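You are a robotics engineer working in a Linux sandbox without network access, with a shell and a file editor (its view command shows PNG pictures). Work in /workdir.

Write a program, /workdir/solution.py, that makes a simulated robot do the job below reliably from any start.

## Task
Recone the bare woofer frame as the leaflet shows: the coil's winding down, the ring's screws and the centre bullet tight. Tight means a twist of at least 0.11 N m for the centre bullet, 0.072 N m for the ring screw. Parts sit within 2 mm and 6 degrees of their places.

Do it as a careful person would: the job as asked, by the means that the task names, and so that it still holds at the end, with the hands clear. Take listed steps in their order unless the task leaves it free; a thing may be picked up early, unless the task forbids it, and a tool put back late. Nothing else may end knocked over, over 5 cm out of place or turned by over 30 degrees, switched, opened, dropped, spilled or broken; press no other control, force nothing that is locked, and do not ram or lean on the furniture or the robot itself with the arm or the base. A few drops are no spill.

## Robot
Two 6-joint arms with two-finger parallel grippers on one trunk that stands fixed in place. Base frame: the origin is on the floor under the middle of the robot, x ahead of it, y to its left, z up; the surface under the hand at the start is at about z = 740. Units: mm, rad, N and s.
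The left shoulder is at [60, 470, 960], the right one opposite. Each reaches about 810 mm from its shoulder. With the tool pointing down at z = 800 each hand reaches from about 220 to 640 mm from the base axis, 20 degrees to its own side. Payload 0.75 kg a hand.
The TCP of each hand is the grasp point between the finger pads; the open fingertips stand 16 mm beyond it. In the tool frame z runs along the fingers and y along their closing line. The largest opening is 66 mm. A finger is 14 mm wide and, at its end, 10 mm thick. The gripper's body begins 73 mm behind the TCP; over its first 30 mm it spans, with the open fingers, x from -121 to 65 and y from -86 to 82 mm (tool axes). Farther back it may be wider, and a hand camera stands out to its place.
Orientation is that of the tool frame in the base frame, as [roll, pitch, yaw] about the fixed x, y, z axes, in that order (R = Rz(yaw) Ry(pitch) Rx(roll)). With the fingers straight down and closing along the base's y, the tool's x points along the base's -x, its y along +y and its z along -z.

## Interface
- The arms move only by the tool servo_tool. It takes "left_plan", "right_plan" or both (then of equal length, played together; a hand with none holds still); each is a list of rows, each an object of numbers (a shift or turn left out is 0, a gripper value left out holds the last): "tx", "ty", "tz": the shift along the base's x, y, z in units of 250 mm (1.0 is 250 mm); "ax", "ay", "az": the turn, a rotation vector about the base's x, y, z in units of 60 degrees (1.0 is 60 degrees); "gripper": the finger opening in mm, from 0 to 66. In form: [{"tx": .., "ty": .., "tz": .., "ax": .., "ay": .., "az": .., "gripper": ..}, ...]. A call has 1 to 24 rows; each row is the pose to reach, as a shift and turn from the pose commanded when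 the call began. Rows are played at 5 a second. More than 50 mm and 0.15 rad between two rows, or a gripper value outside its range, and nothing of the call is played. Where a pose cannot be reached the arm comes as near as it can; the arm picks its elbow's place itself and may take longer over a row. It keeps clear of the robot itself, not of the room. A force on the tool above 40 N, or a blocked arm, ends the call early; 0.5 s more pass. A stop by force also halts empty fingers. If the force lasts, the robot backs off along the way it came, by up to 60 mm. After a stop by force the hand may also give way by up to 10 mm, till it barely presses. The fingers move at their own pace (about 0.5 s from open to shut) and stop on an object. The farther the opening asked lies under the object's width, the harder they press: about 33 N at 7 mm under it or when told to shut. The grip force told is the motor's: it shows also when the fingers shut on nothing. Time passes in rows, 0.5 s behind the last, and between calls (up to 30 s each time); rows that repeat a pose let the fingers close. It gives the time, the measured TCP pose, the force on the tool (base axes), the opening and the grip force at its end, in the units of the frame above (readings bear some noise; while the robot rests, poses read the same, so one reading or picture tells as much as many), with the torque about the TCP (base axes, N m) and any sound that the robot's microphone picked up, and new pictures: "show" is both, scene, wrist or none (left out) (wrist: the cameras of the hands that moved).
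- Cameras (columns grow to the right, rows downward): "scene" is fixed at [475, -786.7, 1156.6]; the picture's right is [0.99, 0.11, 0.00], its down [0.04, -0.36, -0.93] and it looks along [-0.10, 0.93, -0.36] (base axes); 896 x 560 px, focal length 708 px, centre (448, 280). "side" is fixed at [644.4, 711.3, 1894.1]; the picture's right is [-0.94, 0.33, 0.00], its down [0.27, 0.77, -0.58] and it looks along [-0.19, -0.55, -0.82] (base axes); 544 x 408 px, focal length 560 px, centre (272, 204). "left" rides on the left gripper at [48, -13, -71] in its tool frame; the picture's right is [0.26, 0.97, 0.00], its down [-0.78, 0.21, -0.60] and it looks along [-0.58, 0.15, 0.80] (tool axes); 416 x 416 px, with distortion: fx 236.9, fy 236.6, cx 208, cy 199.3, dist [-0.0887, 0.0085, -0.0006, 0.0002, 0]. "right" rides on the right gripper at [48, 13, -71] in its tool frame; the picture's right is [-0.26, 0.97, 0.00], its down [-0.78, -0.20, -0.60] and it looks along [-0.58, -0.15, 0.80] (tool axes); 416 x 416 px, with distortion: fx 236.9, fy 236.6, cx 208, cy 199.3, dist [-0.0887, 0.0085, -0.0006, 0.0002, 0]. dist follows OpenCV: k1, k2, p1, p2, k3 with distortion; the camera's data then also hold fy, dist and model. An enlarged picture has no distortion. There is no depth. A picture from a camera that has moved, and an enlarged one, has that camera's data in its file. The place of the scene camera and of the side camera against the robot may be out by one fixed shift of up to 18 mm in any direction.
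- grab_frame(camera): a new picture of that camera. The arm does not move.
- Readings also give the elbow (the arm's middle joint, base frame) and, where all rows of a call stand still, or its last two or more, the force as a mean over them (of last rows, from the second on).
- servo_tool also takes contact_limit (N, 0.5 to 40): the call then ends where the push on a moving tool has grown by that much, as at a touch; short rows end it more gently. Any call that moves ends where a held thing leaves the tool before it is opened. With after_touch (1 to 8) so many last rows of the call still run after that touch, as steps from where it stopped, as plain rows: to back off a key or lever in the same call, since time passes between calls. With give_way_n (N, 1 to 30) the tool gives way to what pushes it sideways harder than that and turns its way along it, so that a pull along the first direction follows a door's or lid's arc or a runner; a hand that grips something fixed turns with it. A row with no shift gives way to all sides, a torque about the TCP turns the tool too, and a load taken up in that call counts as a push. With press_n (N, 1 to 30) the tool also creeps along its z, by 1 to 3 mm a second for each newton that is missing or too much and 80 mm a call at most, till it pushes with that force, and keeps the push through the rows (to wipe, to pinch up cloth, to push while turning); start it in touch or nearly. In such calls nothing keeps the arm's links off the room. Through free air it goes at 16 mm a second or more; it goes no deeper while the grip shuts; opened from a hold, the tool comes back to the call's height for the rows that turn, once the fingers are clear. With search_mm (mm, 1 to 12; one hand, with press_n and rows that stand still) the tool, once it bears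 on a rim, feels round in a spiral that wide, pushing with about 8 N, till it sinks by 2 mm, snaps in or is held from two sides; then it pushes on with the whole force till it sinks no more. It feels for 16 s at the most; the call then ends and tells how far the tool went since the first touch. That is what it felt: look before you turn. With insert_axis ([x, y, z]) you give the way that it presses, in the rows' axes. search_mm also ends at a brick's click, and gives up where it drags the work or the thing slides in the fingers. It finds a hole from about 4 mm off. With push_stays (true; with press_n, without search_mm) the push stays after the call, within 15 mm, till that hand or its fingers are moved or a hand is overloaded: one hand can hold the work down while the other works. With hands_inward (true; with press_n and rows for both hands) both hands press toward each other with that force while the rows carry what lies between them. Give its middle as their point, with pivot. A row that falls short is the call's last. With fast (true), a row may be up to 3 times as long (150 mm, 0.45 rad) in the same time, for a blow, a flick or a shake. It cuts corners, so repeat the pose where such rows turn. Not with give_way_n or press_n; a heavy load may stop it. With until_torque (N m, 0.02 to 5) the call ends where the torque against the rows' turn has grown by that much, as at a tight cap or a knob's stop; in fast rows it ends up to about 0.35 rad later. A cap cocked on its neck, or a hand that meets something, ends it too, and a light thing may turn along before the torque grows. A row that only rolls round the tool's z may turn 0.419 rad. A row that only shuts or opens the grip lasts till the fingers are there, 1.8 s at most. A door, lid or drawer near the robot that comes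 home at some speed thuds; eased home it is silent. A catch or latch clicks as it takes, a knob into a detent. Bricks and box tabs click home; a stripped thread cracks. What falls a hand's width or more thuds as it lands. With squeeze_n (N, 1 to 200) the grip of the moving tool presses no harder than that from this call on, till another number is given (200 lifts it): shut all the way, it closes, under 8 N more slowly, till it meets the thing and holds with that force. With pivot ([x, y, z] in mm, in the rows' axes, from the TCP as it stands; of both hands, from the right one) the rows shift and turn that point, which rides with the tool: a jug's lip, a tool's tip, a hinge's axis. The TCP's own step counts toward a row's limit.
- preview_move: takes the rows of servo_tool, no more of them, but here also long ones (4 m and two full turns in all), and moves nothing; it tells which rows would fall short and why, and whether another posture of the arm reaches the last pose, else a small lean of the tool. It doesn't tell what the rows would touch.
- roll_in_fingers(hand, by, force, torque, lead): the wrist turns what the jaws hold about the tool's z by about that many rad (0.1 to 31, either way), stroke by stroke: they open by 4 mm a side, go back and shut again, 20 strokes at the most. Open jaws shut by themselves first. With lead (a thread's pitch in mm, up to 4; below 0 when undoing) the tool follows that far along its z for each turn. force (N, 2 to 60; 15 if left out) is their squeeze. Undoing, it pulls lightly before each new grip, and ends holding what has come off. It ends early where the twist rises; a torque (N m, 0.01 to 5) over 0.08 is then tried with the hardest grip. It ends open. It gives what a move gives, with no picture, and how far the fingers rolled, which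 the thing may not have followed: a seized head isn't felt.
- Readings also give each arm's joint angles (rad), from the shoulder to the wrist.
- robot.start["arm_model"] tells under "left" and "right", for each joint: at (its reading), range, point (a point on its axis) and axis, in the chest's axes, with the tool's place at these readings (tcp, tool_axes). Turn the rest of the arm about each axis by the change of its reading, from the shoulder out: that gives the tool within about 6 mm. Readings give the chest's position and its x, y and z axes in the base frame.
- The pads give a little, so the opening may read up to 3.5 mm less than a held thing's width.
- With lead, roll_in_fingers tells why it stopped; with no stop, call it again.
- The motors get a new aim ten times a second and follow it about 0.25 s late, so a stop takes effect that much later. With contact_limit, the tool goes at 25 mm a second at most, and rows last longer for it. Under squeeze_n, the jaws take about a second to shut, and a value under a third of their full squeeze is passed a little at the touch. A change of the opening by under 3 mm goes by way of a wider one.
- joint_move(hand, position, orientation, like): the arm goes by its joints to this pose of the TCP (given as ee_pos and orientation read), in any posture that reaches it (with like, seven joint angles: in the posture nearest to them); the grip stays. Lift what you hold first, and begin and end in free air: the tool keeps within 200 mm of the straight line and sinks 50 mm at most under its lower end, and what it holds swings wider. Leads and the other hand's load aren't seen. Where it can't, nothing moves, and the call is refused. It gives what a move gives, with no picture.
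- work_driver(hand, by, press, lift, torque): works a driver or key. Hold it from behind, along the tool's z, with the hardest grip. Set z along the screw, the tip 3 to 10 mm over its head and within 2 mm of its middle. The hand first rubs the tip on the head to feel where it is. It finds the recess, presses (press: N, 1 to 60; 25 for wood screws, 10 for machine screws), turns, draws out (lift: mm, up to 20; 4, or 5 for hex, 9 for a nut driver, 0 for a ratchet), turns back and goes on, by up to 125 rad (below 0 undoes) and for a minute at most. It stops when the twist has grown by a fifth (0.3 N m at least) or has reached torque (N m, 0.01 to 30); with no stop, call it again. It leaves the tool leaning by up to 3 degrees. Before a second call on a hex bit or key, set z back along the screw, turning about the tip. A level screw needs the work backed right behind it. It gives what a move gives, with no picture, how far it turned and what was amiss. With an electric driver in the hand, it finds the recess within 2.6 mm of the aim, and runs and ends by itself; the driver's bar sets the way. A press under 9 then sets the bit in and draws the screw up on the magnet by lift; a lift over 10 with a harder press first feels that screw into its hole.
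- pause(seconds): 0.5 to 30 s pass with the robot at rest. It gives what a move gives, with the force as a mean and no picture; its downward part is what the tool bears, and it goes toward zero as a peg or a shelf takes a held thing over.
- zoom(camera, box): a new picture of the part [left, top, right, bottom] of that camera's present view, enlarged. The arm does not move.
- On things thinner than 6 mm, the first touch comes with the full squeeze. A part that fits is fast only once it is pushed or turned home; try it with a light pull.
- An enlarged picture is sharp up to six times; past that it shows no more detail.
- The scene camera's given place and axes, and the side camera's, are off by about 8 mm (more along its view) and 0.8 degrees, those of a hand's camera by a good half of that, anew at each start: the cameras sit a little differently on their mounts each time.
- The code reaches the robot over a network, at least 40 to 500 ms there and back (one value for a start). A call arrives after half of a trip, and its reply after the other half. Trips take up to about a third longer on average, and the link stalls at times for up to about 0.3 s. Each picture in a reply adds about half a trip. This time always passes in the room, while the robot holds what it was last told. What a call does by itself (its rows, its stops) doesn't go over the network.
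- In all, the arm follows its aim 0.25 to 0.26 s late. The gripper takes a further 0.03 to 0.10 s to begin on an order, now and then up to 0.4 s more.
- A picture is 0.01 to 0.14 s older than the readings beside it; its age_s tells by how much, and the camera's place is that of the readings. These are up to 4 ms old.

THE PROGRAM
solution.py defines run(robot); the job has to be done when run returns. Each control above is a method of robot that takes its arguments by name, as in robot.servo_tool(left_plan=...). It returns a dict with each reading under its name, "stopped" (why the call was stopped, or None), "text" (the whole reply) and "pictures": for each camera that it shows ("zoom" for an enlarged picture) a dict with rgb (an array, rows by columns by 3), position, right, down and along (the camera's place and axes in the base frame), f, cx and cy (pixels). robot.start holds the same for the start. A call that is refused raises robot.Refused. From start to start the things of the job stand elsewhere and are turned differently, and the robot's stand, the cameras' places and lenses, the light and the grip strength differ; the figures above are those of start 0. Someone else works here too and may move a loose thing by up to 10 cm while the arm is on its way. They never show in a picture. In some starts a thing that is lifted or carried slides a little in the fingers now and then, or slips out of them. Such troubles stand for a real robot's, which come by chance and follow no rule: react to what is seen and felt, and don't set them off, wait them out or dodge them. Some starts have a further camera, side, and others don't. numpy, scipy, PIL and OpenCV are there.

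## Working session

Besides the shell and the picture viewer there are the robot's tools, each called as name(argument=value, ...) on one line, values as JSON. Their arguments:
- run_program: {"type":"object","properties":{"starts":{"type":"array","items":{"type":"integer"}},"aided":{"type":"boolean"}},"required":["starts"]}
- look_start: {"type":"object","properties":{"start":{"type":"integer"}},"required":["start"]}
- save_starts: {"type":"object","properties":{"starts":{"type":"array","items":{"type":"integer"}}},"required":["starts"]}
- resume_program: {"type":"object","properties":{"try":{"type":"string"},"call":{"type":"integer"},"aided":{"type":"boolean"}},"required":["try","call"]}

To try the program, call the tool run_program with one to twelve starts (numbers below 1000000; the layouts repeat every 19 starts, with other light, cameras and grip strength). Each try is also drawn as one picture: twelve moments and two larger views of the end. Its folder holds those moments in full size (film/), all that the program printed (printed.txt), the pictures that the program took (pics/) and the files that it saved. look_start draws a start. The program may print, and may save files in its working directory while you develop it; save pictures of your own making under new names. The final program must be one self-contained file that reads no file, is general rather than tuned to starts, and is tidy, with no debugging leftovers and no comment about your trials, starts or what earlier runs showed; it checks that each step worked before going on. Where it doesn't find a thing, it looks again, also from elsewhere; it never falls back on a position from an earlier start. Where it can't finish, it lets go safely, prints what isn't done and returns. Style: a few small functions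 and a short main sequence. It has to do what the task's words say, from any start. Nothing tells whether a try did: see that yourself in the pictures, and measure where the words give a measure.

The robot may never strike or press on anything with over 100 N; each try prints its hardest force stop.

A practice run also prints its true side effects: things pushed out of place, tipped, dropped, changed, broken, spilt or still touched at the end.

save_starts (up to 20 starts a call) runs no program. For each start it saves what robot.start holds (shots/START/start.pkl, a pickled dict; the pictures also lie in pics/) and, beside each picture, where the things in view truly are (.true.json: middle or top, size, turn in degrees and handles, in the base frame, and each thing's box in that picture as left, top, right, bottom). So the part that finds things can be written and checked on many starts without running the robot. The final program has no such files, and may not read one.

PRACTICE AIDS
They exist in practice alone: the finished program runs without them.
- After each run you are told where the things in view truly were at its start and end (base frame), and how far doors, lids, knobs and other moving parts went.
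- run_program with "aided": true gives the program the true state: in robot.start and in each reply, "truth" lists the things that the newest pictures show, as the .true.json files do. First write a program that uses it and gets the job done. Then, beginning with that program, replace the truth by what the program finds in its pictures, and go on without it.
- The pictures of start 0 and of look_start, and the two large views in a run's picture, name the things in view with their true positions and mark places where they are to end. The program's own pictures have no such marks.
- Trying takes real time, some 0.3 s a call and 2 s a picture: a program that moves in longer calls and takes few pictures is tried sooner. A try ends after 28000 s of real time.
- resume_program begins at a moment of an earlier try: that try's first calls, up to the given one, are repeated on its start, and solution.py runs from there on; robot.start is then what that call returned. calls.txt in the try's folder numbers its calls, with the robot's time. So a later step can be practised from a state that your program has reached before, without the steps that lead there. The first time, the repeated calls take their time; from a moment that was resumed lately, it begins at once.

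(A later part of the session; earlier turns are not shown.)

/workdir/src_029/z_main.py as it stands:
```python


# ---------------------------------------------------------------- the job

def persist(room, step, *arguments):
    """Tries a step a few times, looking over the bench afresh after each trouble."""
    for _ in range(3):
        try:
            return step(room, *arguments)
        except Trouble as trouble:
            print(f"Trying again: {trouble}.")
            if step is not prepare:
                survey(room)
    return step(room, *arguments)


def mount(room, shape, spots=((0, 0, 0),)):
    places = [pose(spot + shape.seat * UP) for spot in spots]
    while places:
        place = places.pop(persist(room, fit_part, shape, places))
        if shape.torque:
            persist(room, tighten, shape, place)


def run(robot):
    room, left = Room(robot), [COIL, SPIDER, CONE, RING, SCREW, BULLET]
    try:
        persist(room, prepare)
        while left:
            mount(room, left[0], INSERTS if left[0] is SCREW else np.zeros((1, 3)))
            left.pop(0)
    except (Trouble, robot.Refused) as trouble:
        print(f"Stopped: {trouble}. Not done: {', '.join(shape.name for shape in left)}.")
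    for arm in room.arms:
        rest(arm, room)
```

```bash
cd /workdir && cat src/e_finding.py src/f_planning.py
```

```text
# ---------------------------------------------------------------- finding

CELL = 1.5
PLAN = np.stack(np.meshgrid(np.arange(200, 700, CELL), np.arange(-560, 500, CELL), [0.0], indexing="ij"), -1)[:, :, 0]


def known_mean(layers):
    count = np.isfinite(layers).sum(axis=0)
    return np.where(count, np.nansum(layers, axis=0) / np.maximum(count, 1), np.nan)


def tone_plan(views, tone, height):
    """How well a plan of the bench, drawn at this height over it, shows a tone in the mean of the views."""
    plans = []
    for view in views:
        tones = (view.colours - view.bench) @ np.array([GREENER, BLUER, BRIGHTER]).T
        likeness = np.exp(-np.sum(((tones - tone[0]) / tone[1]) ** 2, axis=2)).astype(np.float32)
        axes = np.array([[0, CELL, 0], [CELL, 0, 0], PLAN[0, 0] + (BENCH + height) * UP - view.camera()[:3, 3]]).T
        lens = np.array([[view.f, 0, view.middle[0]], [0, view.f, view.middle[1]], [0, 0, 1]])
        plans.append(cv2.warpPerspective(likeness, lens @ view.camera()[:3, :3].T @ axes, PLAN.shape[1::-1],
                                         flags=cv2.INTER_LINEAR | cv2.WARP_INVERSE_MAP, borderValue=np.nan))
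    return known_mean(plans)


def ring_mean(plan, inner, outer):
    """The mean of a plan on a ring round each point, where enough of it is seen."""
    line = np.arange(-int(outer / CELL), int(outer / CELL) + 1) * CELL
    radii = np.hypot(line[:, None], line[None])
    kernel = ((radii >= inner) & (radii <= outer)).astype(np.float32)
    seen, total = (cv2.filter2D(layer.astype(np.float32), -1, kernel, borderType=cv2.BORDER_CONSTANT)
                   for layer in (np.isfinite(plan), np.nan_to_num(plan)))
    return np.where(seen > 0.35 * kernel.sum(), total / np.maximum(seen, 1), np.nan)


def spots(views, shape, fallen=False):
    """Places on the bare bench where the shape's mark shows, the likeliest first."""
    tone, height, inner, outer = shape.mark
    height, clear = height + shape.stands, outer + 4
    if fallen:
        height, inner, clear = min(shape.mark[1], shape.radius), inner * (not shape.lies), max(outer, shape.height / 2) + 4
    plan = tone_plan(views, tone, height)
    score = ring_mean(plan, inner, outer) - 1.5 * np.nan_to_num(ring_mean(plan, clear, clear + 6))
    score = np.nan_to_num(score) * (ring_mean(tone_plan(views, BARE, height), clear, clear + 21) > (0.15 if fallen else 0.25))
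    while score.max() > (0.17 if tone is STEEL and not fallen else 0.08):
        spot = PLAN.reshape(-1, 3)[score.argmax()]
        yield spot + BENCH * UP
        score[norm(PLAN - spot, axis=2) < clear + 6] = 0


def hole_angle(part, views):
    """How far the part's holes are turned from where its pose has them."""
    count, z, colour = part.shape.holes
    angles = np.radians(np.arange(360))
    points = placed(part.at, (HOLE_CIRCLE + np.arange(-4, 5))[:, None, None] * level(angles) + z * UP)
    shades = np.vstack([view.sample(view.pixels(points)) @ colour for view in views])
    folded = np.nan_to_num(known_mean((shades - np.nanmedian(shades)).reshape(-1, 360 // count)))
    return wrapped(angles[np.argmax(sum(np.roll(folded, shift) for shift in range(-3, 4)))], 2 * np.pi / count)


def settle(part, views, loose=0.0):
    """Fits a part that is only roughly placed; loose frees its height and tilt. Returns the share of its outline found."""
    leans, widest = part.shape.leans + loose, part.shape.radius / 2
    spread = [4, 4, 30 * leans, leans, leans, 0.1 * (part.at[2, 2] < 0.9)]
    refit(part, views, spread, np.minimum((10, 6, 4, 2), widest), least=0.1)
    if part.shape.holes:
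        part.at, spread[5] = part.at @ pose(rotation=about_z(hole_angle(part, views))), 0.03
    return refit(part, views, spread, np.minimum((3, 2, 1, 0.5), widest))


def find(shape, views, count=1, yaw=0.0, loose=0.0):
    """Up to count upright parts of this shape. Those of steel are too faint to fit from afar."""
    parts = []
    for spot in islice(spots(views, shape), count + 3):
        part = Part(shape, pose(spot + shape.stands * UP, about_z(yaw)))
        if len(parts) < count and (shape.mark[0] is STEEL or settle(part, views, loose)):
            parts.append(part)
    return parts


def slide(part, views):
    """Shifts a part sideways to where its outline crosses the most edges, and returns how marked these are."""
    step = max(part.shape.radius, part.shape.height) / 20
    shifts, marked = step * np.mgrid[-15:16, -15:16, 0:1].reshape(3, -1).T, 0
    for view in views:
        camera = inv(part.at) @ view.camera()
        points, normals, _ = part.shape.outline(camera[:3, 3], part.sunk)
        points, normals = placed(part.at, points) + shifts[:, None], normals @ part.at[:3, :3].T
        normals *= step / norm(normals, axis=1, keepdims=True)
        change = view.sample(view.pixels(points + normals)) - view.sample(view.pixels(points - normals))
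        marked += np.minimum(np.nan_to_num(norm(change, axis=2) + 3 * abs(change @ GREENER)), 0.5).mean(axis=1)
    part.at = shifted(part.at, shifts[marked.argmax()])
    return marked.max()


def upend(part, views):
    """Turns the coil's pose end over end, and says so, if its red winding shows at the top."""
    redder = 0
    for view in views:
        camera = placed(inv(part.at), view.camera()[:3, 3])
        side = 14.3 * level(heading(camera) + np.linspace(-0.6, 0.6, 9)) + np.array([6, 34])[:, None, None] * UP
        ends = np.median(view.sample(view.pixels(placed(part.at, side))) @ GREENER, axis=1)
        redder += np.nan_to_num(ends[0] - ends[1]) * max(0, norm(camera[:2]) - 20) / norm(camera)
    if redder > 0.02:
        part.at = part.at @ pose(COIL.height * UP, about_y(np.pi))
    return redder > 0.02


def recognise(shape, poses, views, sunk=0):
    """The part that the views show in about one of these poses, if they show one."""
    guesses = sorted((Part(shape, at, sunk) for at in poses), key=lambda part: -slide(part, views))[:4]
    shares = [settle(part, views, 0.03 if shape.lies else 0.1) for part in guesses]
    if max(shares) < 0.5:
        return None
    part = guesses[np.argmax(shares)]
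    if shape is COIL:
        upend(part, views)
    return part


def find_drivers(views):
    """The screwdrivers and the wooden block they stand in, as upright cylinders."""
    wood = np.nan_to_num(tone_plan(views, WOOD, 58))
    score = cv2.blur(wood, (131, 53)) - cv2.blur(wood, (161, 83))
    row, column = np.unravel_index(score.argmax(), score.shape)
    if score.max() < 0.1:
        return []
    across = np.pad(wood[row:row + 50, max(column - 60, 0):column + 60].mean(axis=1), (0, 3))
    x, y, _ = PLAN[row, column] + [CELL * np.argmax(across[:-3] - across[3:]) - 42, 0, 0]
    return [(x, y + 44, 32, 967), (x, y - 43, 20, 938)] + [(x, y + along, 38, 798) for along in np.linspace(-70, 70, 5)]


def find_leaflet(views):
    """The foot of the leaning leaflet, as x over y."""
    paper = cv2.blur(np.nan_to_num(tone_plan(views, PAPER, 0)), (25, 5)) * (PLAN[..., 0] > 570) > 0.45
    foot = np.where(paper.any(axis=0), PLAN[paper.argmax(axis=0), 0, 0], 900.0)
    return PLAN[0, :, 1], cv2.erode(foot[None], np.ones((1, 33), np.uint8))[0]


def find_free_spots(views):
    """Places in the middle of the bench with nothing near them."""
    bare = np.nan_to_num(ring_mean(tone_plan(views, BARE, 0), 0, 45))[60:190:25, 180:570:25]
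    return PLAN[60:190:25, 180:570:25][bare > 0.8 * bare.max()] + BENCH * UP


# ---------------------------------------------------------------- keeping clear

def box_points(low, high, spacing=20):
    """Points on the faces of a box."""
    axes = [np.linspace(a, b, int((b - a) / spacing) + 2) for a, b in zip(low, high)]
    points = np.stack(np.meshgrid(*axes), -1).reshape(-1, 3)
    return points[((points == low) | (points == high)).any(axis=1)]


HAND_BODY = np.vstack([box_points(*box) for box in (
    ((-47, -86, -108), (37, 86, -73)), ((35, -28, -95), (65, 28, -66)),
    ((-132, -30, -165), (-40, 30, -95)), ((-35, -30, -225), (30, 30, -108)))])
FINGER_BODY = np.vstack([np.linspace([x0, y0, 16], [x1, y1, -52], 9) for x0, x1 in ((-2, -30), (9, 40)) for y0, y1 in ((0, 0), (5, 28))])


def hand_points(arm, tool, opening):
    """Points on the fingers, the hand, what it holds and the forearm's underside."""
    q, finger = arm.joints(tool), FINGER_BODY + [0, opening / 2, 0]
    elbow = arm.shoulder + about_z(q[0]) @ (UPPER_ARM * about_y(q[1] + UPPER_ARM_BEND)[:, 2])
    forearm = np.linspace(placed(tool, [0, 0, -HAND]), elbow, 12)[:, None] + 25 * np.vstack([level(q[0] + np.array([-1.57, 1.57])), -UP])
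    load = [arm.load.hull()] if arm.load else []
    return np.vstack([placed(tool, np.vstack([finger, finger * [1, -1, 1], HAND_BODY, *load])), forearm.reshape(-1, 3)])


class Room:
    """The arms and what stands before them: the woofer, loose parts, fixtures as upright cylinders and the leaflet."""

    def __init__(self, robot):
        self.arms = [Arm(robot, "left"), Arm(robot, "right")]
        self.woofer, self.parts, self.free, self.examined, self.whim = None, [], [], [], 0.0
        self.wanted = [COIL, SPIDER, CONE, RING, SCREW, SCREW, SCREW, SCREW, BULLET]
        self.fixtures, self.leaflet = [(0, 0, 2000, TALLEST)], ([0], [900])

    def other(self, arm):
        return self.arms[arm is self.arms[0]]

    def posts(self, skip=()):
        return np.array(self.fixtures + [part.post() for part in self.parts + [self.woofer] if part and part not in skip])

    def inside(self, part):
        """Whether a part is in or on the woofer."""
        return norm((part.middle() - self.woofer.middle())[:2]) < FRAME.radius and part.middle()[2] > BENCH + 25

    def loose(self, shape):
        return [part for part in self.parts if part.shape is shape]

    def missing(self, shape):
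        return self.wanted.count(shape) - len(self.loose(shape))

    def add(self, part):
        if part and all(norm(part.middle() - other.middle()) > 7 for other in self.loose(part.shape)):
            self.parts.append(part)

    def crowding(self, points, posts, margin=20.0):
        """0 where the points keep the margin from the posts, the robot's stand and the leaflet; 1 or more where they touch."""
        (x, y, z), posts = points.T, posts.T[:, :, None]
        gaps = np.vstack([np.maximum(np.hypot(x - posts[0], y - posts[1]) - posts[2], z - posts[3]),
                          np.maximum(x - 225, z - 850),
                          np.maximum(0.87 * (np.interp(y, *self.leaflet) + 0.55 * (z - BENCH) - x), z - 1010)])
        return np.sum(np.maximum(1 - gaps.min(axis=1) / margin, 0) ** 3)


def hidden(arm, room, tool, target, posts):
    """0 where the hand's camera has a free sight of a point from this pose; 1 or more where something stands between."""
    beside = posts[norm(posts[:, :2] - target[:2], axis=1) > posts[:, 2]]
    return room.crowding(np.linspace(target, (tool @ arm.eye())[:3, 3], 16)[3:], beside, 10)


def lifted(arm, tool, height):
    """The pose raised to this height, and drawn toward the shoulder as far as the reach needs."""
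    tool = shifted(tool, max(0, height - tool[2, 3]) * UP)
    wrist = placed(tool, [0, 0, -HAND]) - arm.shoulder
    return shifted(tool, -level(heading(wrist)) * max(0, norm(wrist[:2]) - np.sqrt((REACH - 18) ** 2 - wrist[2] ** 2)))


def route(arm, room, goal):
    """The legs that lead up, across and down to a pose, no higher than is needed to keep clear."""
    routes, start, posts = [], arm.tool(), room.posts()
    for height in (830, 870, 910, 960, 1010, 1060, 1110):
        first, second = lifted(arm, start, height), lifted(arm, goal, height)
        legs = [arm.line(first), arm.arc(second, first), arm.line(goal, start=second)]
        crowding = [room.crowding(hand_points(arm, arm.tool(q), arm.opening), posts, 35) for leg in legs for q in leg]
        routes.append((max(crowding) + height / 5000, legs))
        if max(crowding) <= max(crowding[0], crowding[-1]):
            break
    return min(routes, key=lambda option: option[0])[1]


def go(arm, room, goal):
    for _ in range(3):
        if all(abs(leg[-1] - arm.q).max() < 0.02 or arm.follow(leg) for leg in route(arm, room, goal)):
            return
    raise Trouble(f"the {arm.name} arm was stopped on its way: {arm.reply['stopped']}")


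def aimed(arm, target, rotation, distance):
    """The tool pose of this rotation whose camera sees target at this distance, just past the fingertips."""
    eye = arm.eye()
    sight = eye[:3, 3] + distance * (eye[:3, 2] + 0.1 * eye[:3, 1])
    return pose(target - rotation @ sight, rotation)


def rest(arm, room):
    """Takes an arm out of the way, to where its camera watches the middle of the bench."""
    if not arm.resting:
        go(arm, room, aimed(arm, np.array([370, 0, RIM]), hand_down(-1.44 * arm.side, 0.28), 577))
        arm.grip(66)
        arm.resting = True


def travel(arm, room, goal):
    rest(room.other(arm), room)
    arm.resting = False
    go(arm, room, goal)


# ---------------------------------------------------------------- choosing grips

def standoff(tool):
    """Where the hand waits and looks before it goes in."""
    return shifted(tool @ pose([0, 0, -50]), 15 * UP)


def easiest(arm, room, part, grip, skip=()):
    """Of the part's like poses, the one that suits a grip best, with its cost: 1 or more where the hand touches something."""
    best, inside = (np.inf, part.at), room.inside(part)
    posts = room.posts([part, *skip] + [room.woofer] * int(inside))
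    upright = np.cos(part.shape.slant) if inside else 0.4
    options = [(arm.awkwardness(at @ grip) + room.whim * CHANCE.random(), at) for at in part.like_poses() if -(at @ grip)[2, 2] > upright]
    for cost, at in sorted(options, key=lambda option: option[0]):
        tool = at @ grip
        if cost < best[0] and arm.span(standoff(tool)) < REACH and placed(tool, HAND_BODY)[:, 2].min() > BENCH + 6:
            passing = [tool] + [lifted(arm, standoff(tool), height) for height in (0, 900, 960, 1020)]
            cost += room.crowding(np.vstack([hand_points(arm, there, part.shape.width + 14) for there in passing]), posts)
            cost += room.crowding(placed(tool, HAND_BODY), np.array([room.woofer.post()]), 12)
            cost += 0.3 * min(hidden(arm, room, standoff(tool), part.middle(), posts), 1)
            best = min(best, (cost, at), key=lambda option: option[0])
    return best


def grips(shape):
    """Tool poses in the part's frame that hold it, each with its tilt."""
    for tilt in np.radians([0, 8, 16, 24, 32, 40, 50, 60, -15, -30] + [-40, -50, -60, 80, -80, 135, -135] * bool(shape.lies)):
        for side in (-1, 1) if shape is RING else (0,):
            rotation = hand_down(0, tilt)
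            spot = np.array([0, side * 66.7, shape.grip_height + 2.5 * abs(np.sin(tilt)) * (not shape.lies)])
            yield tilt, pose(rotation=about_z(np.pi / 8 * bool(side))) @ pose(spot - rotation @ TIP, rotation)


def plan(room, parts, places):
    """Chooses an arm, a part, a grip and one of the places; or, where no arm can take the part straight there, a stop on the bench."""
    def costs(group, skip=()):
        return np.array([[easiest(arm, room, part, grip, skip)[0] + bias * abs(tilt) for arm, tilt, grip in ways] for part in group])

    shape = parts[0].shape
    ways, bias = [(arm, *grip) for arm in room.arms for grip in grips(shape)], 0.6 if shape is RING else 0.2
    picks, sets = costs(parts), costs([Part(shape, room.woofer.at @ place) for place in places], parts)
    direct = picks[:, None] + sets
    pairs = zip(*linear_sum_assignment(np.minimum(direct.min(axis=2), 10)))
    row, column = min(pairs, key=lambda pair: direct[pair].min())
    part, way, goal = parts[row], direct[row, column].argmin(), column
    if direct[row, column, way] > 1.5:
        free = [spot for spot in room.free if not room.crowding(spot[None], room.posts([part]), shape.radius + 35)]
        stops = [Part(shape, at) for spot in unlike(free, 6, tuple) for at in shape.resting(spot, 6)]
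        halts = costs(stops, [part]).reshape(-1, len(ways))
        totals = picks[row] + halts + np.minimum((halts[:, None] + sets).min(axis=(1, 2)), 2)[:, None]
        if totals.min(initial=9) < direct[row, column, way]:
            stop, way = np.unravel_index(totals.argmin(), totals.shape)
            goal = stops[stop]
        if min(totals.min(initial=9), direct[row, column].min()) > 3.5:
            room.parts.remove(part)
            raise Trouble(f"no arm can take the {shape.name} to its place")
    arm, _, grip = ways[way]
    part.at = easiest(arm, room, part, grip)[1]
    return arm, part, grip, goal
```

```bash
cd /workdir && cat src/g_calibrate.py src/h_survey.py
```

```text
# ---------------------------------------------------------------- calibration

def viewpoints(arm, room, target, distances):
    """Clear poses from which the hand's camera sees a point."""
    options, posts = [], room.posts()
    for _ in range(4000):
        yaw, lean = heading(target - arm.shoulder) + CHANCE.uniform(-2.6, 2.6), CHANCE.uniform(-0.65, 0.65, 2)
        tool = aimed(arm, target, turn([*lean, 0]) @ hand_down(yaw), CHANCE.uniform(*distances))
        if (tool @ arm.eye())[2, 2] < -0.62 and tool[0, 3] > 200 and tool[2, 3] > BENCH + 55 and arm.awkwardness(tool) < 0.3:
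            options += [tool] * bool(room.crowding(hand_points(arm, tool, 66), posts, 25) + hidden(arm, room, tool, target, posts) == 0)
        if len(options) > 120:
            break
    return options


def unlike(options, count, traits):
    """So many of the options, chosen to differ as much as they can in their traits, and sorted by the last of these."""
    traits, chosen = np.array([traits(option) for option in options]), [0][:len(options)]
    while len(chosen) < min(count, len(options)):
        chosen.append(np.argmax(norm(traits[:, None] - traits[chosen], axis=2).min(axis=1)))
    return [options[i] for i in sorted(chosen, key=lambda i: traits[i, -1])]


def adjust(room, scales):
    """Sets the arms' errors so that all their sightings show one level frame, and puts the woofer there."""
    def unpack(free):
        return free[:-3].reshape(2, -1) * ERROR_SPREAD, nudged(room.woofer.at, np.r_[free[-3:-1] * 30, 0, 0, 0, free[-1] * 0.2])

    def misses(free, scale):
        errors, at = unpack(free)
        return np.concatenate([free] + [tamed(edges.misses(at, error), scale)
                                        for arm, error in zip(room.arms, errors) for edges in arm.sightings])

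    free = np.r_[np.ravel([arm.error / ERROR_SPREAD for arm in room.arms]), 0, 0, 0]
    for scale in scales:
        free = least_squares(misses, free, args=(scale,), max_nfev=4).x
    errors, room.woofer.at = unpack(free)
    for arm, error in zip(room.arms, errors):
        arm.error = error


def sight(arm, room):
    """Adds a sighting of the bare frame from where the hand is."""
    frame, known = Part(FRAME, room.woofer.at), len(arm.sightings) > 1
    view = look(arm, placed(frame.at, 60 * UP), 95 if known else 150)
    if not known or settle(frame, [view], 0.05) < 0.7:
        frame, = find(FRAME, [view], yaw=heading(frame.at[:3, 0]), loose=0.1) or [frame]
    if refit(frame, [view], [1, 1, 2, 0.02, 0.02, 0.02], (1, 0.5), least=0.6):
        arm.sightings.append(Edges(view, frame, frame.at, 0.5))
        if norm(gap(frame.at, room.woofer.at)[:2]) > 4:
            adjust(room, (20, 2))


def calibrate(room, count, distances):
    """Shows the frame to each hand's camera from many postures and from its rest, and fits the arms' errors to that."""
    for arm in room.arms:
        options = viewpoints(arm, room, placed(room.woofer.at, 65 * UP), distances)
        for tool in unlike(options, count, lambda tool: arm.joints(tool) * [2, 2, 2, 1, 1.5, 1]):
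            travel(arm, room, tool)
            sight(arm, room)
        rest(arm, room)
        sight(arm, room)
    adjust(room, (20, 2, 0.7))
    for arm in room.arms:
        agreeing = [np.median(abs(edges.misses(room.woofer.at, arm.error))) < 1 for edges in arm.sightings]
        if sum(agreeing) < max(5, 0.75 * len(agreeing)):
            raise Trouble(f"the {arm.name} camera's views of the frame do not agree")


# ---------------------------------------------------------------- surveying

def overview(room, x, y, box):
    """A view straight down from high over this spot, by the nearer hand."""
    arm = room.arms[y < 0]
    camera = pose([x, y, 1150], about_y(-0.08) @ [[0, -1, 0], [-1, 0, 0], [0, 0, -1]])
    travel(arm, room, camera @ inv(arm.eye()))
    return View(arm, box)


def find_frame(room):
    for y in (85, -85, 260, -260):
        for frame in find(FRAME, [overview(room, 280, y, (30, 0, 386, 356))], loose=0.1):
            return Part(FRAME, pose([*frame.at[:2, 3], BENCH], about_z(heading(frame.at[:3, 0]))))
    raise Trouble("the woofer frame is not to be seen")


def overviews(room, x=280, shift=0):
    return [overview(room, x, y + shift, (92, 0, 324, 232)) for y in (-85, -220, -360, 350, 220, 85)]


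def blank_known(room, views):
    for view in views:
        for part in [room.woofer] + [part for part in room.parts if part.shape is not RING]:
            view.blank(part.hull())


def close_views(room, point, radius):
    """Views of a point from three sides, by the nearer arm that can."""
    for arm in sorted(room.arms, key=lambda arm: norm(arm.shoulder - point)):
        views, options = [], viewpoints(arm, room, point, (140 + radius / 2, 180 + radius / 2))
        for tool in unlike(options, 3, lambda tool: np.r_[3 * (tool @ arm.eye())[:3, 2], 0.2 * arm.joints(tool)[5]]):
            travel(arm, room, tool)
            arm.grip(66)
            views.append(look(arm, point, radius))
        if views:
            return views
    return []


def examine(room, shape, spot, sunk=0):
    """Looks closely at a spot on the bench or in the woofer, and returns the part of this shape that is there."""
    views = close_views(room, spot + shape.height / 3 * UP, max(shape.radius + 25, 0.9 * shape.height))
    if spot[2] > BENCH + 1:
        poses = [pose(spot + height * UP) for height in (0, 4, 9, 15)]
    else:
        poses = [at for height in {0, shape.stands} for at in shape.resting(spot + height * UP, 24)]
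    return recognise(shape, poses, views, sunk) if views else None


def search(room, shape, views):
    """Examines the spots where a missing part might stand or lie, first those not yet examined."""
    def looks(spot):
        return sum(norm(spot - other) < 10 for other in room.examined)

    blank_known(room, views)
    posts, before = room.posts(room.loose(RING)), len(room.examined)
    likely = [spot for both in zip_longest(*(islice(spots(views, shape, fallen), 8) for fallen in (True, False))) for spot in both]
    for spot in sorted((spot for spot in likely if spot is not None and room.crowding(spot[None], posts, 8) < 0.1), key=looks):
        if room.missing(shape) and len(room.examined) < before + 4 and all(norm(spot - other) > 10 for other in room.examined[before:]):
            room.examined.append(spot)
            room.add(examine(room, shape, spot))


def survey(room):
    """Finds the fixtures, the free spots and the parts."""
    views, room.parts = overviews(room), []
    room.fixtures, room.leaflet, room.free = find_drivers(views), find_leaflet(views), find_free_spots(views)
    for shape in (CONE, SPIDER, COIL, RING, BULLET, SCREW):
        blank_known(room, views)
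        room.parts += find(shape, views, room.missing(shape))
    for shape in filter(room.missing, (CONE, SPIDER, COIL, RING, BULLET)):
        search(room, shape, views)


def gather(room, shape, places):
    """Looks for the missing parts of a shape: over the bench, each time from elsewhere, and at its places in the woofer."""
    search(room, shape, overviews(room, CHANCE.uniform(270, 340), CHANCE.uniform(-50, 50)))
    for place in places:
        if room.missing(shape):
            room.add(examine(room, shape, placed(room.woofer.at, place[:3, 3]), shape.sunk))


def prepare(room):
    """Calibrates the arms from high up, where nothing is in the way, then surveys the bench and calibrates low down."""
    for arm in room.arms:
        arm.sightings = []
    room.fixtures, room.woofer = [(0, 0, 2000, TALLEST)], find_frame(room)
    calibrate(room, 6, (250, 420))
    survey(room)
    calibrate(room, 5, (125, 210))


def watch_woofer(arm, room):
    """Follows the woofer: with the resting hand's camera if it has moved far, and finely with the working hand's."""
    woofer, watcher = room.woofer, room.other(arm)
    seen = Part(woofer.shape, woofer.at)
    views = [eyed(watcher, woofer, 20), eyed(arm, woofer)]
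    for view in views * bool(arm.load):
        view.blank(placed(arm.tool(), arm.load.hull()))
    if settle(seen, views[:1]) < 0.5:
        seen, = find(woofer.shape, [eyed(watcher, woofer, 120)], yaw=heading(woofer.at[:3, 0])) or [woofer]
    if norm(gap(woofer.at, seen.at)[:2]) > 1.5:
        woofer.at = seen.at
    woofer.at = woofer.at @ pose(rotation=about_z(hole_angle(woofer, views)))
    refit(woofer, views, [2, 2, 0, 0, 0, 0.02], (2, 1, 0.5))
```

```bash
cd /workdir && cat src/i_handling.py src/z_main.py
```

```text
# ---------------------------------------------------------------- handling

HOPS = [(0, 0), (1.3, 0), (-1.3, 0), (0, 1.3), (0, -1.3), (1.7, 1.7), (-1.7, -1.7), (1.7, -1.7), (-1.7, 1.7)]


def gauge_grip(arm, *others):
    """Measures how the held part sits in the fingers. With another arm's camera helping, a long slide shows too."""
    shape, axes = arm.load.shape, arm.tool()[:3, :3]
    near, far = (Part(shape, arm.tool() @ arm.load.at) for _ in range(2))
    views = [eyed(viewer, near, 12 if others else 6) for viewer in (arm, *others)]
    spread = {RING: [2, 0.6, 1.5, 0.03, 0.06, 0.03], SCREW: [1, 0.6, 0, 0.02, 0.06, 0]}.get(shape, [2, 0.6, 1.5, 0.01, 0.06, 0])
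    spread = np.multiply(spread, 1 if others or shape is not RING else [1, 1, 0, 0, 0, 1])
    share = refit(near, views, spread, *(((2, 1, 0.5), 0.6) if shape is SCREW else ()), axes=axes)
    slid = others and share < 0.6 and refit(far, views, 3 * spread, (14, 9, 6, 4, 2, 1, 0.5), axes=axes) > share + 0.1
    arm.load.at = inv(arm.tool()) @ (far if slid else near).at


def pick(arm, room, part, grip):
    shape, leans = part.shape, part.shape.leans / 5
    spread = np.array([3, 3, 60 * leans, leans, leans, 0.04])
    arm.grip(shape.width + 14)
    travel(arm, room, standoff(part.at @ grip))
    views = [eyed(arm, part, 10)]
    if not refit(part, views, spread, (6, 4, 2, 1, 0.5)) or shape is COIL and upend(part, views):
        raise Trouble(f"the {shape.name} is not as it was")
    arm.move(shifted(part.at @ grip, 16 * UP), pace=15)
    if not refit(part, [eyed(arm, part)], spread / 2, least=0.3):
        raise Trouble(f"the {shape.name} is no longer under the hand")
    arm.glide(part.at @ grip, 1.2)
    arm.grip(0, squeeze_n=20)
    arm.grip(0, squeeze_n=200 if shape in (RING, SCREW) else 20)
    if abs(arm.opening - shape.width + 1) > 3:
        raise Trouble(f"the fingers missed the {shape.name}")
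    held = inv(arm.tool()) @ part.at
    arm.load = Part(shape, shifted(held, [0, -placed(held @ grip, TIP)[1], 0]))
    arm.move(shifted(arm.tool(), 30 * UP), pace=10)
    gauge_grip(arm)


def lower(arm, goal, till=-3):
    """Lowers the hand till something bears it, or it is only so high over a pose; returns how high it is."""
    heights = [gap(goal, arm.tool())[2]]
    friction = 2900 / norm(placed(goal, [0, 0, -HAND])[:2] - arm.shoulder[:2])
    while heights[-1] > till and len(heights) < 30:
        arm.correct(goal, 2.5, gain=0.3)
        heights.append(gap(goal, arm.tool())[2])
        if len(heights) > 2 and heights[-3] - heights[-1] < 1.5 and arm.force[2] > friction + 3:
            break
    return heights[-1]


def insert(arm, room, place):
    """Sets the held part on its seat in the woofer, feeling round for the way in if it catches."""
    shape, woofer = arm.load.shape, room.woofer
    place = inv(woofer.at) @ easiest(arm, room, Part(shape, woofer.at @ place), inv(arm.load.at))[1]

    def over(height, hop=(0, 0)):
        return shifted(woofer.at @ place, [*hop, height - shape.seat]) @ inv(arm.load.at)

    for hop in HOPS:
        travel(arm, room, lifted(arm, over(100), 0))
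        watch_woofer(arm, room)
        gauge_grip(arm, *[room.other(arm)] * (shape is not SCREW))
        arm.follow(arm.line(lifted(arm, over(100), 0)) + arm.line(over(shape.entry + 14, hop), 15, lifted(arm, over(100), 0)))
        gauge_grip(arm)
        arm.glide(over(shape.entry + 2, hop), 0.4)
        if (-2.5 if shape is SCREW else -9) < lower(arm, over(shape.seat, hop), shape.drop) < max(shape.drop, 0) + 2.5:
            return
        arm.move(shifted(arm.tool(), (shape.entry - shape.seat + 6) * UP), pace=10)
    raise Trouble(f"the {shape.name} does not go down to its seat")


def let_go(arm):
    arm.load = None
    arm.relax()
    arm.grip(min(arm.opening + 12, 66))
    arm.move(standoff(arm.tool()), pace=12)


def set_down(arm, room, part):
    """Sets the held part down on the bench, in this pose or a like one."""
    part.at = easiest(arm, room, part, inv(arm.load.at))[1]
    travel(arm, room, shifted(part.at, 25 * UP) @ inv(arm.load.at))
    arm.glide(shifted(part.at, 6 * UP) @ inv(arm.load.at), 2)
    lower(arm, part.at @ inv(arm.load.at))
    room.parts.append(part)


def seated(room, part, place):
    miss = (room.woofer.at @ place - part.at)[:3]
    return norm(miss[:2, 3]) < 2 and abs(miss[2, 3]) < 2 and norm(miss[:, 2]) < 6 * DEGREE


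def sighted(arm, room, shape, place):
    """The part that was just let go at a place in the woofer, as it shows from where the hand is or else from closer views."""
    watch_woofer(arm, room)
    part = Part(shape, room.woofer.at @ place, shape.sunk)
    views = [eyed(viewer, part) for viewer in room.arms]
    if refit(part, views, [2, 2, 3, 0.04, 0.04, 0.02 * (shape is RING)], least=0.3) and seated(room, part, place):
        return part
    return examine(room, shape, placed(room.woofer.at, place[:3, 3]), shape.sunk)


def carry(room, parts, places):
    """Takes one of the parts to one of the places in the woofer, or a stop nearer to that, and looks where it has got to."""
    arm, part, grip, goal = plan(room, parts, places)
    try:
        try:
            pick(arm, room, part, grip)
        finally:
            room.parts.remove(part)
        if isinstance(goal, Part):
            return set_down(arm, room, goal)
        insert(arm, room, places[goal])
    except Trouble:
        if arm.load and not room.inside(part):
            set_down(arm, room, part)
        raise
    finally:
        let_go(arm)
    if part.shape is RING:
        room.woofer.shape = RINGED_FRAME
    room.add(sighted(arm, room, part.shape, places[goal]))


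# ---------------------------------------------------------------- tightening

ROLLS = np.arange(-2.7, 2.71, 0.3)


def stances(room, part):
    """Ways to turn a part: their cost, the arm, the tool's pose in the woofer at the start of a stroke, and the stroke's angle."""
    spot, posts = placed(room.woofer.at, np.r_[part.at[:2, 3], part.shape.turn_height]), room.posts([room.woofer])
    for arm in room.arms:
        for tilt in np.radians([0, 1, 2]):
            rotation = hand_down(heading(spot - arm.shoulder), tilt)
            tool = pose(spot - rotation @ [0, 0, 16], rotation)
            if arm.span(tool) < 580:
                rolled = [tool @ pose(rotation=about_z(angle)) for angle in ROLLS]
                clear = [room.crowding(hand_points(arm, there, part.shape.width + 10), posts) < 0.2 for there in rolled]
                for first, last in combinations(range(len(ROLLS)), 2):
                    sweep, aside = ROLLS[last] - ROLLS[first], abs(ROLLS[last] + ROLLS[first])
                    if sweep < 3.7 and all(clear[first:last + 1]):
                        yield arm.awkwardness(tool) + 8 * tilt + 1 / sweep + aside / 100, arm, inv(room.woofer.at) @ rolled[first], sweep


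def draw_near(room, part):
    """Slides the woofer a little, by its ring, toward the arm that is nearest to a part in it."""
    wrist = placed(room.woofer.at, np.r_[part.at[:2, 3], part.shape.turn_height + HAND + 16])
    arm = min(room.arms, key=lambda arm: norm(arm.shoulder - wrist))
    pull = level(heading(arm.shoulder - wrist)) * np.clip(norm(arm.shoulder - wrist) - 568, 15, 45)
    tools = [at @ grip for at in Part(RING, pose(68 * UP)).like_poses() for tilt, grip in grips(RING) if not tilt]
    tool = min(tools, key=lambda tool: arm.awkwardness(room.woofer.at @ tool) - (room.woofer.at @ tool)[:3, 3] @ pull / 1000)
    arm.grip(RING.width + 12)
    travel(arm, room, shifted(room.woofer.at @ tool, 45 * UP))
    watch_woofer(arm, room)
    arm.move(shifted(room.woofer.at @ tool, 14 * UP), pace=15)
    arm.glide(room.woofer.at @ tool, 1.2)
    arm.grip(0, squeeze_n=20)
    start = arm.tool()
    arm.move(shifted(start, pull), pace=5)
    room.woofer.at = shifted(room.woofer.at, gap(start, arm.tool())[:3] * [1, 1, 0])
    let_go(arm)


def roll(arm, angle, opening, pace=0.4, **options):
    """Opens or shuts the fingers and turns the hand about them; returns how far it turned."""
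    count, start = int(abs(angle) / pace) + 1, arm.q[5]
    steps = [np.r_[0, 0, 0, arm.command[:3, 2] * angle * i / count] for i in range(count + 1)]
    arm.play(steps[:1] + steps[:23], gripper=opening, **options)
    return arm.q[5] - start


def take_stance(room, part):
    """Brings the open fingers down round a threaded part; returns the arm, its pose and the angle of its strokes."""
    if not any(stances(room, part)):
        draw_near(room, part)
    _, arm, tool, sweep = min(stances(room, part), key=lambda option: option[0], default=[None] * 4)
    if not arm:
        raise Trouble(f"no arm can turn the {part.shape.name}")
    arm.grip(part.shape.width + 16)
    travel(arm, room, lifted(arm, shifted(room.woofer.at @ tool, 45 * UP), 0))
    arm.order(forward(arm.q), arm.angles)
    watch_woofer(arm, room)
    tool = room.woofer.at @ tool
    if not arm.move(shifted(tool, 4 * UP), pace=12):
        raise Trouble(f"the hand was stopped over the {part.shape.name}")
    arm.hover(tool)
    arm.grip(part.shape.width + 6)
    return arm, tool, sweep


def stroke(arm, part, sweep, pace):
    """Grips and turns, near the thread's end only till the part holds against its twist; returns whether it held, and whether at once."""
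    shape, command = part.shape, arm.command
    arm.grip(0, squeeze_n=200)
    if abs(arm.opening - shape.width + 1) > 3:
        raise Trouble(f"the fingers missed the {shape.name}")
    turned = roll(arm, sweep, 0, pace, **{"until_torque": shape.torque} if part.turned + sweep > shape.thread - 3 else {})
    part.turned, held = part.turned + turned, bool(arm.reply["stopped"])
    if held:  # the stop has turned it back a little
        arm.order(command @ pose(rotation=about_z(turned)), arm.angles)
        roll(arm, min(shape.cinch, max(sweep - turned, 0.1)), 0)
    return held, turned < 1 and arm.opening > shape.width - 4


def run_down(arm, part, tool, sweep):
    """Turns a part down its thread, stroke by stroke, till it holds twice running or the full grip has slipped round it."""
    shape, angle, held_before = part.shape, arm.q[5], False
    for _ in range(int(shape.thread / sweep) + 10):
        arm.hover(shifted(tool, min(part.turned / shape.thread, 1) * (shape.home - shape.seat) * UP))
        held, at_once = stroke(arm, part, sweep, shape.pace if held_before else 0.4)
        if held and held_before and at_once or not held and part.turned > shape.thread + 10 and arm.opening > shape.width - 4:
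            return
        held_before = held
        roll(arm, angle - arm.q[5], shape.width + 6)
    raise Trouble(f"the {shape.name} does not get tight")


def tighten(room, part):
    """Tightens a part, whose pose is given in the woofer, and looks whether it has gone all the way down."""
    shape, part.turned = part.shape, min(part.turned, part.shape.thread)
    arm, tool, sweep = take_stance(room, part)
    try:
        run_down(arm, part, tool, sweep)
    finally:
        let_go(arm)
    home = shifted(part.at, (shape.home - shape.seat) * UP)
    seen = sighted(arm, room, shape, home)
    if not seen or not seated(room, seen, home):
        raise Trouble(f"the {shape.name} has not gone all the way down")


# ---------------------------------------------------------------- the job

def persist(room, step, *arguments, tries=4):
    """Tries a step a few times, and differently after a trouble."""
    for count in range(tries):
        try:
            room.whim = 0.15 * bool(count)
            return step(room, *arguments)
        except Trouble as trouble:
            if count == tries - 1:
                raise
            print(f"Trying again: {trouble}.")


def strike_off(room, shape, places):
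    """Strikes off the places in the woofer where a part of this shape has been seen to sit."""
    for part, place in product(room.loose(shape), places):
        if seated(room, part, place):
            room.parts.remove(part)
            room.wanted.remove(shape)
            places[:] = [other for other in places if other is not place]
    room.woofer.shape = FRAME if RING in room.wanted else RINGED_FRAME


def fill(room, shape, places):
    """Brings parts of this shape to the places in the woofer."""
    for _ in range(3 * len(places) + 1):
        if room.missing(shape):
            gather(room, shape, places)
        strike_off(room, shape, places)
        if not places:
            return
        if not room.loose(shape):
            raise Trouble(f"the {shape.name} is not to be seen")
        carry(room, room.loose(shape), places)
    raise Trouble(f"the {shape.name} does not get to its place")


def mount(room, shape):
    places = [pose(spot + shape.seat * UP) for spot in (INSERTS if shape is SCREW else np.zeros((1, 3)))]
    persist(room, fill, shape, list(places), tries=5 + len(places))
    places.sort(key=lambda place: min(norm(placed(room.woofer.at, place[:3, 3]) - arm.shoulder) for arm in room.arms))
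    for place in places * bool(shape.thread):
        persist(room, tighten, Part(shape, place))


def run(robot):
    room, left = Room(robot), [COIL, SPIDER, CONE, RING, SCREW, BULLET]
    try:
        persist(room, prepare)
        while left:
            mount(room, left[0])
            left.pop(0)
    except (Trouble, robot.Refused) as trouble:
        print(f"Stopped: {trouble}. Not done: {', '.join(shape.name for shape in left)}.")
    for arm in room.arms:
        with suppress(Trouble, robot.Refused):
            rest(arm, room)
```

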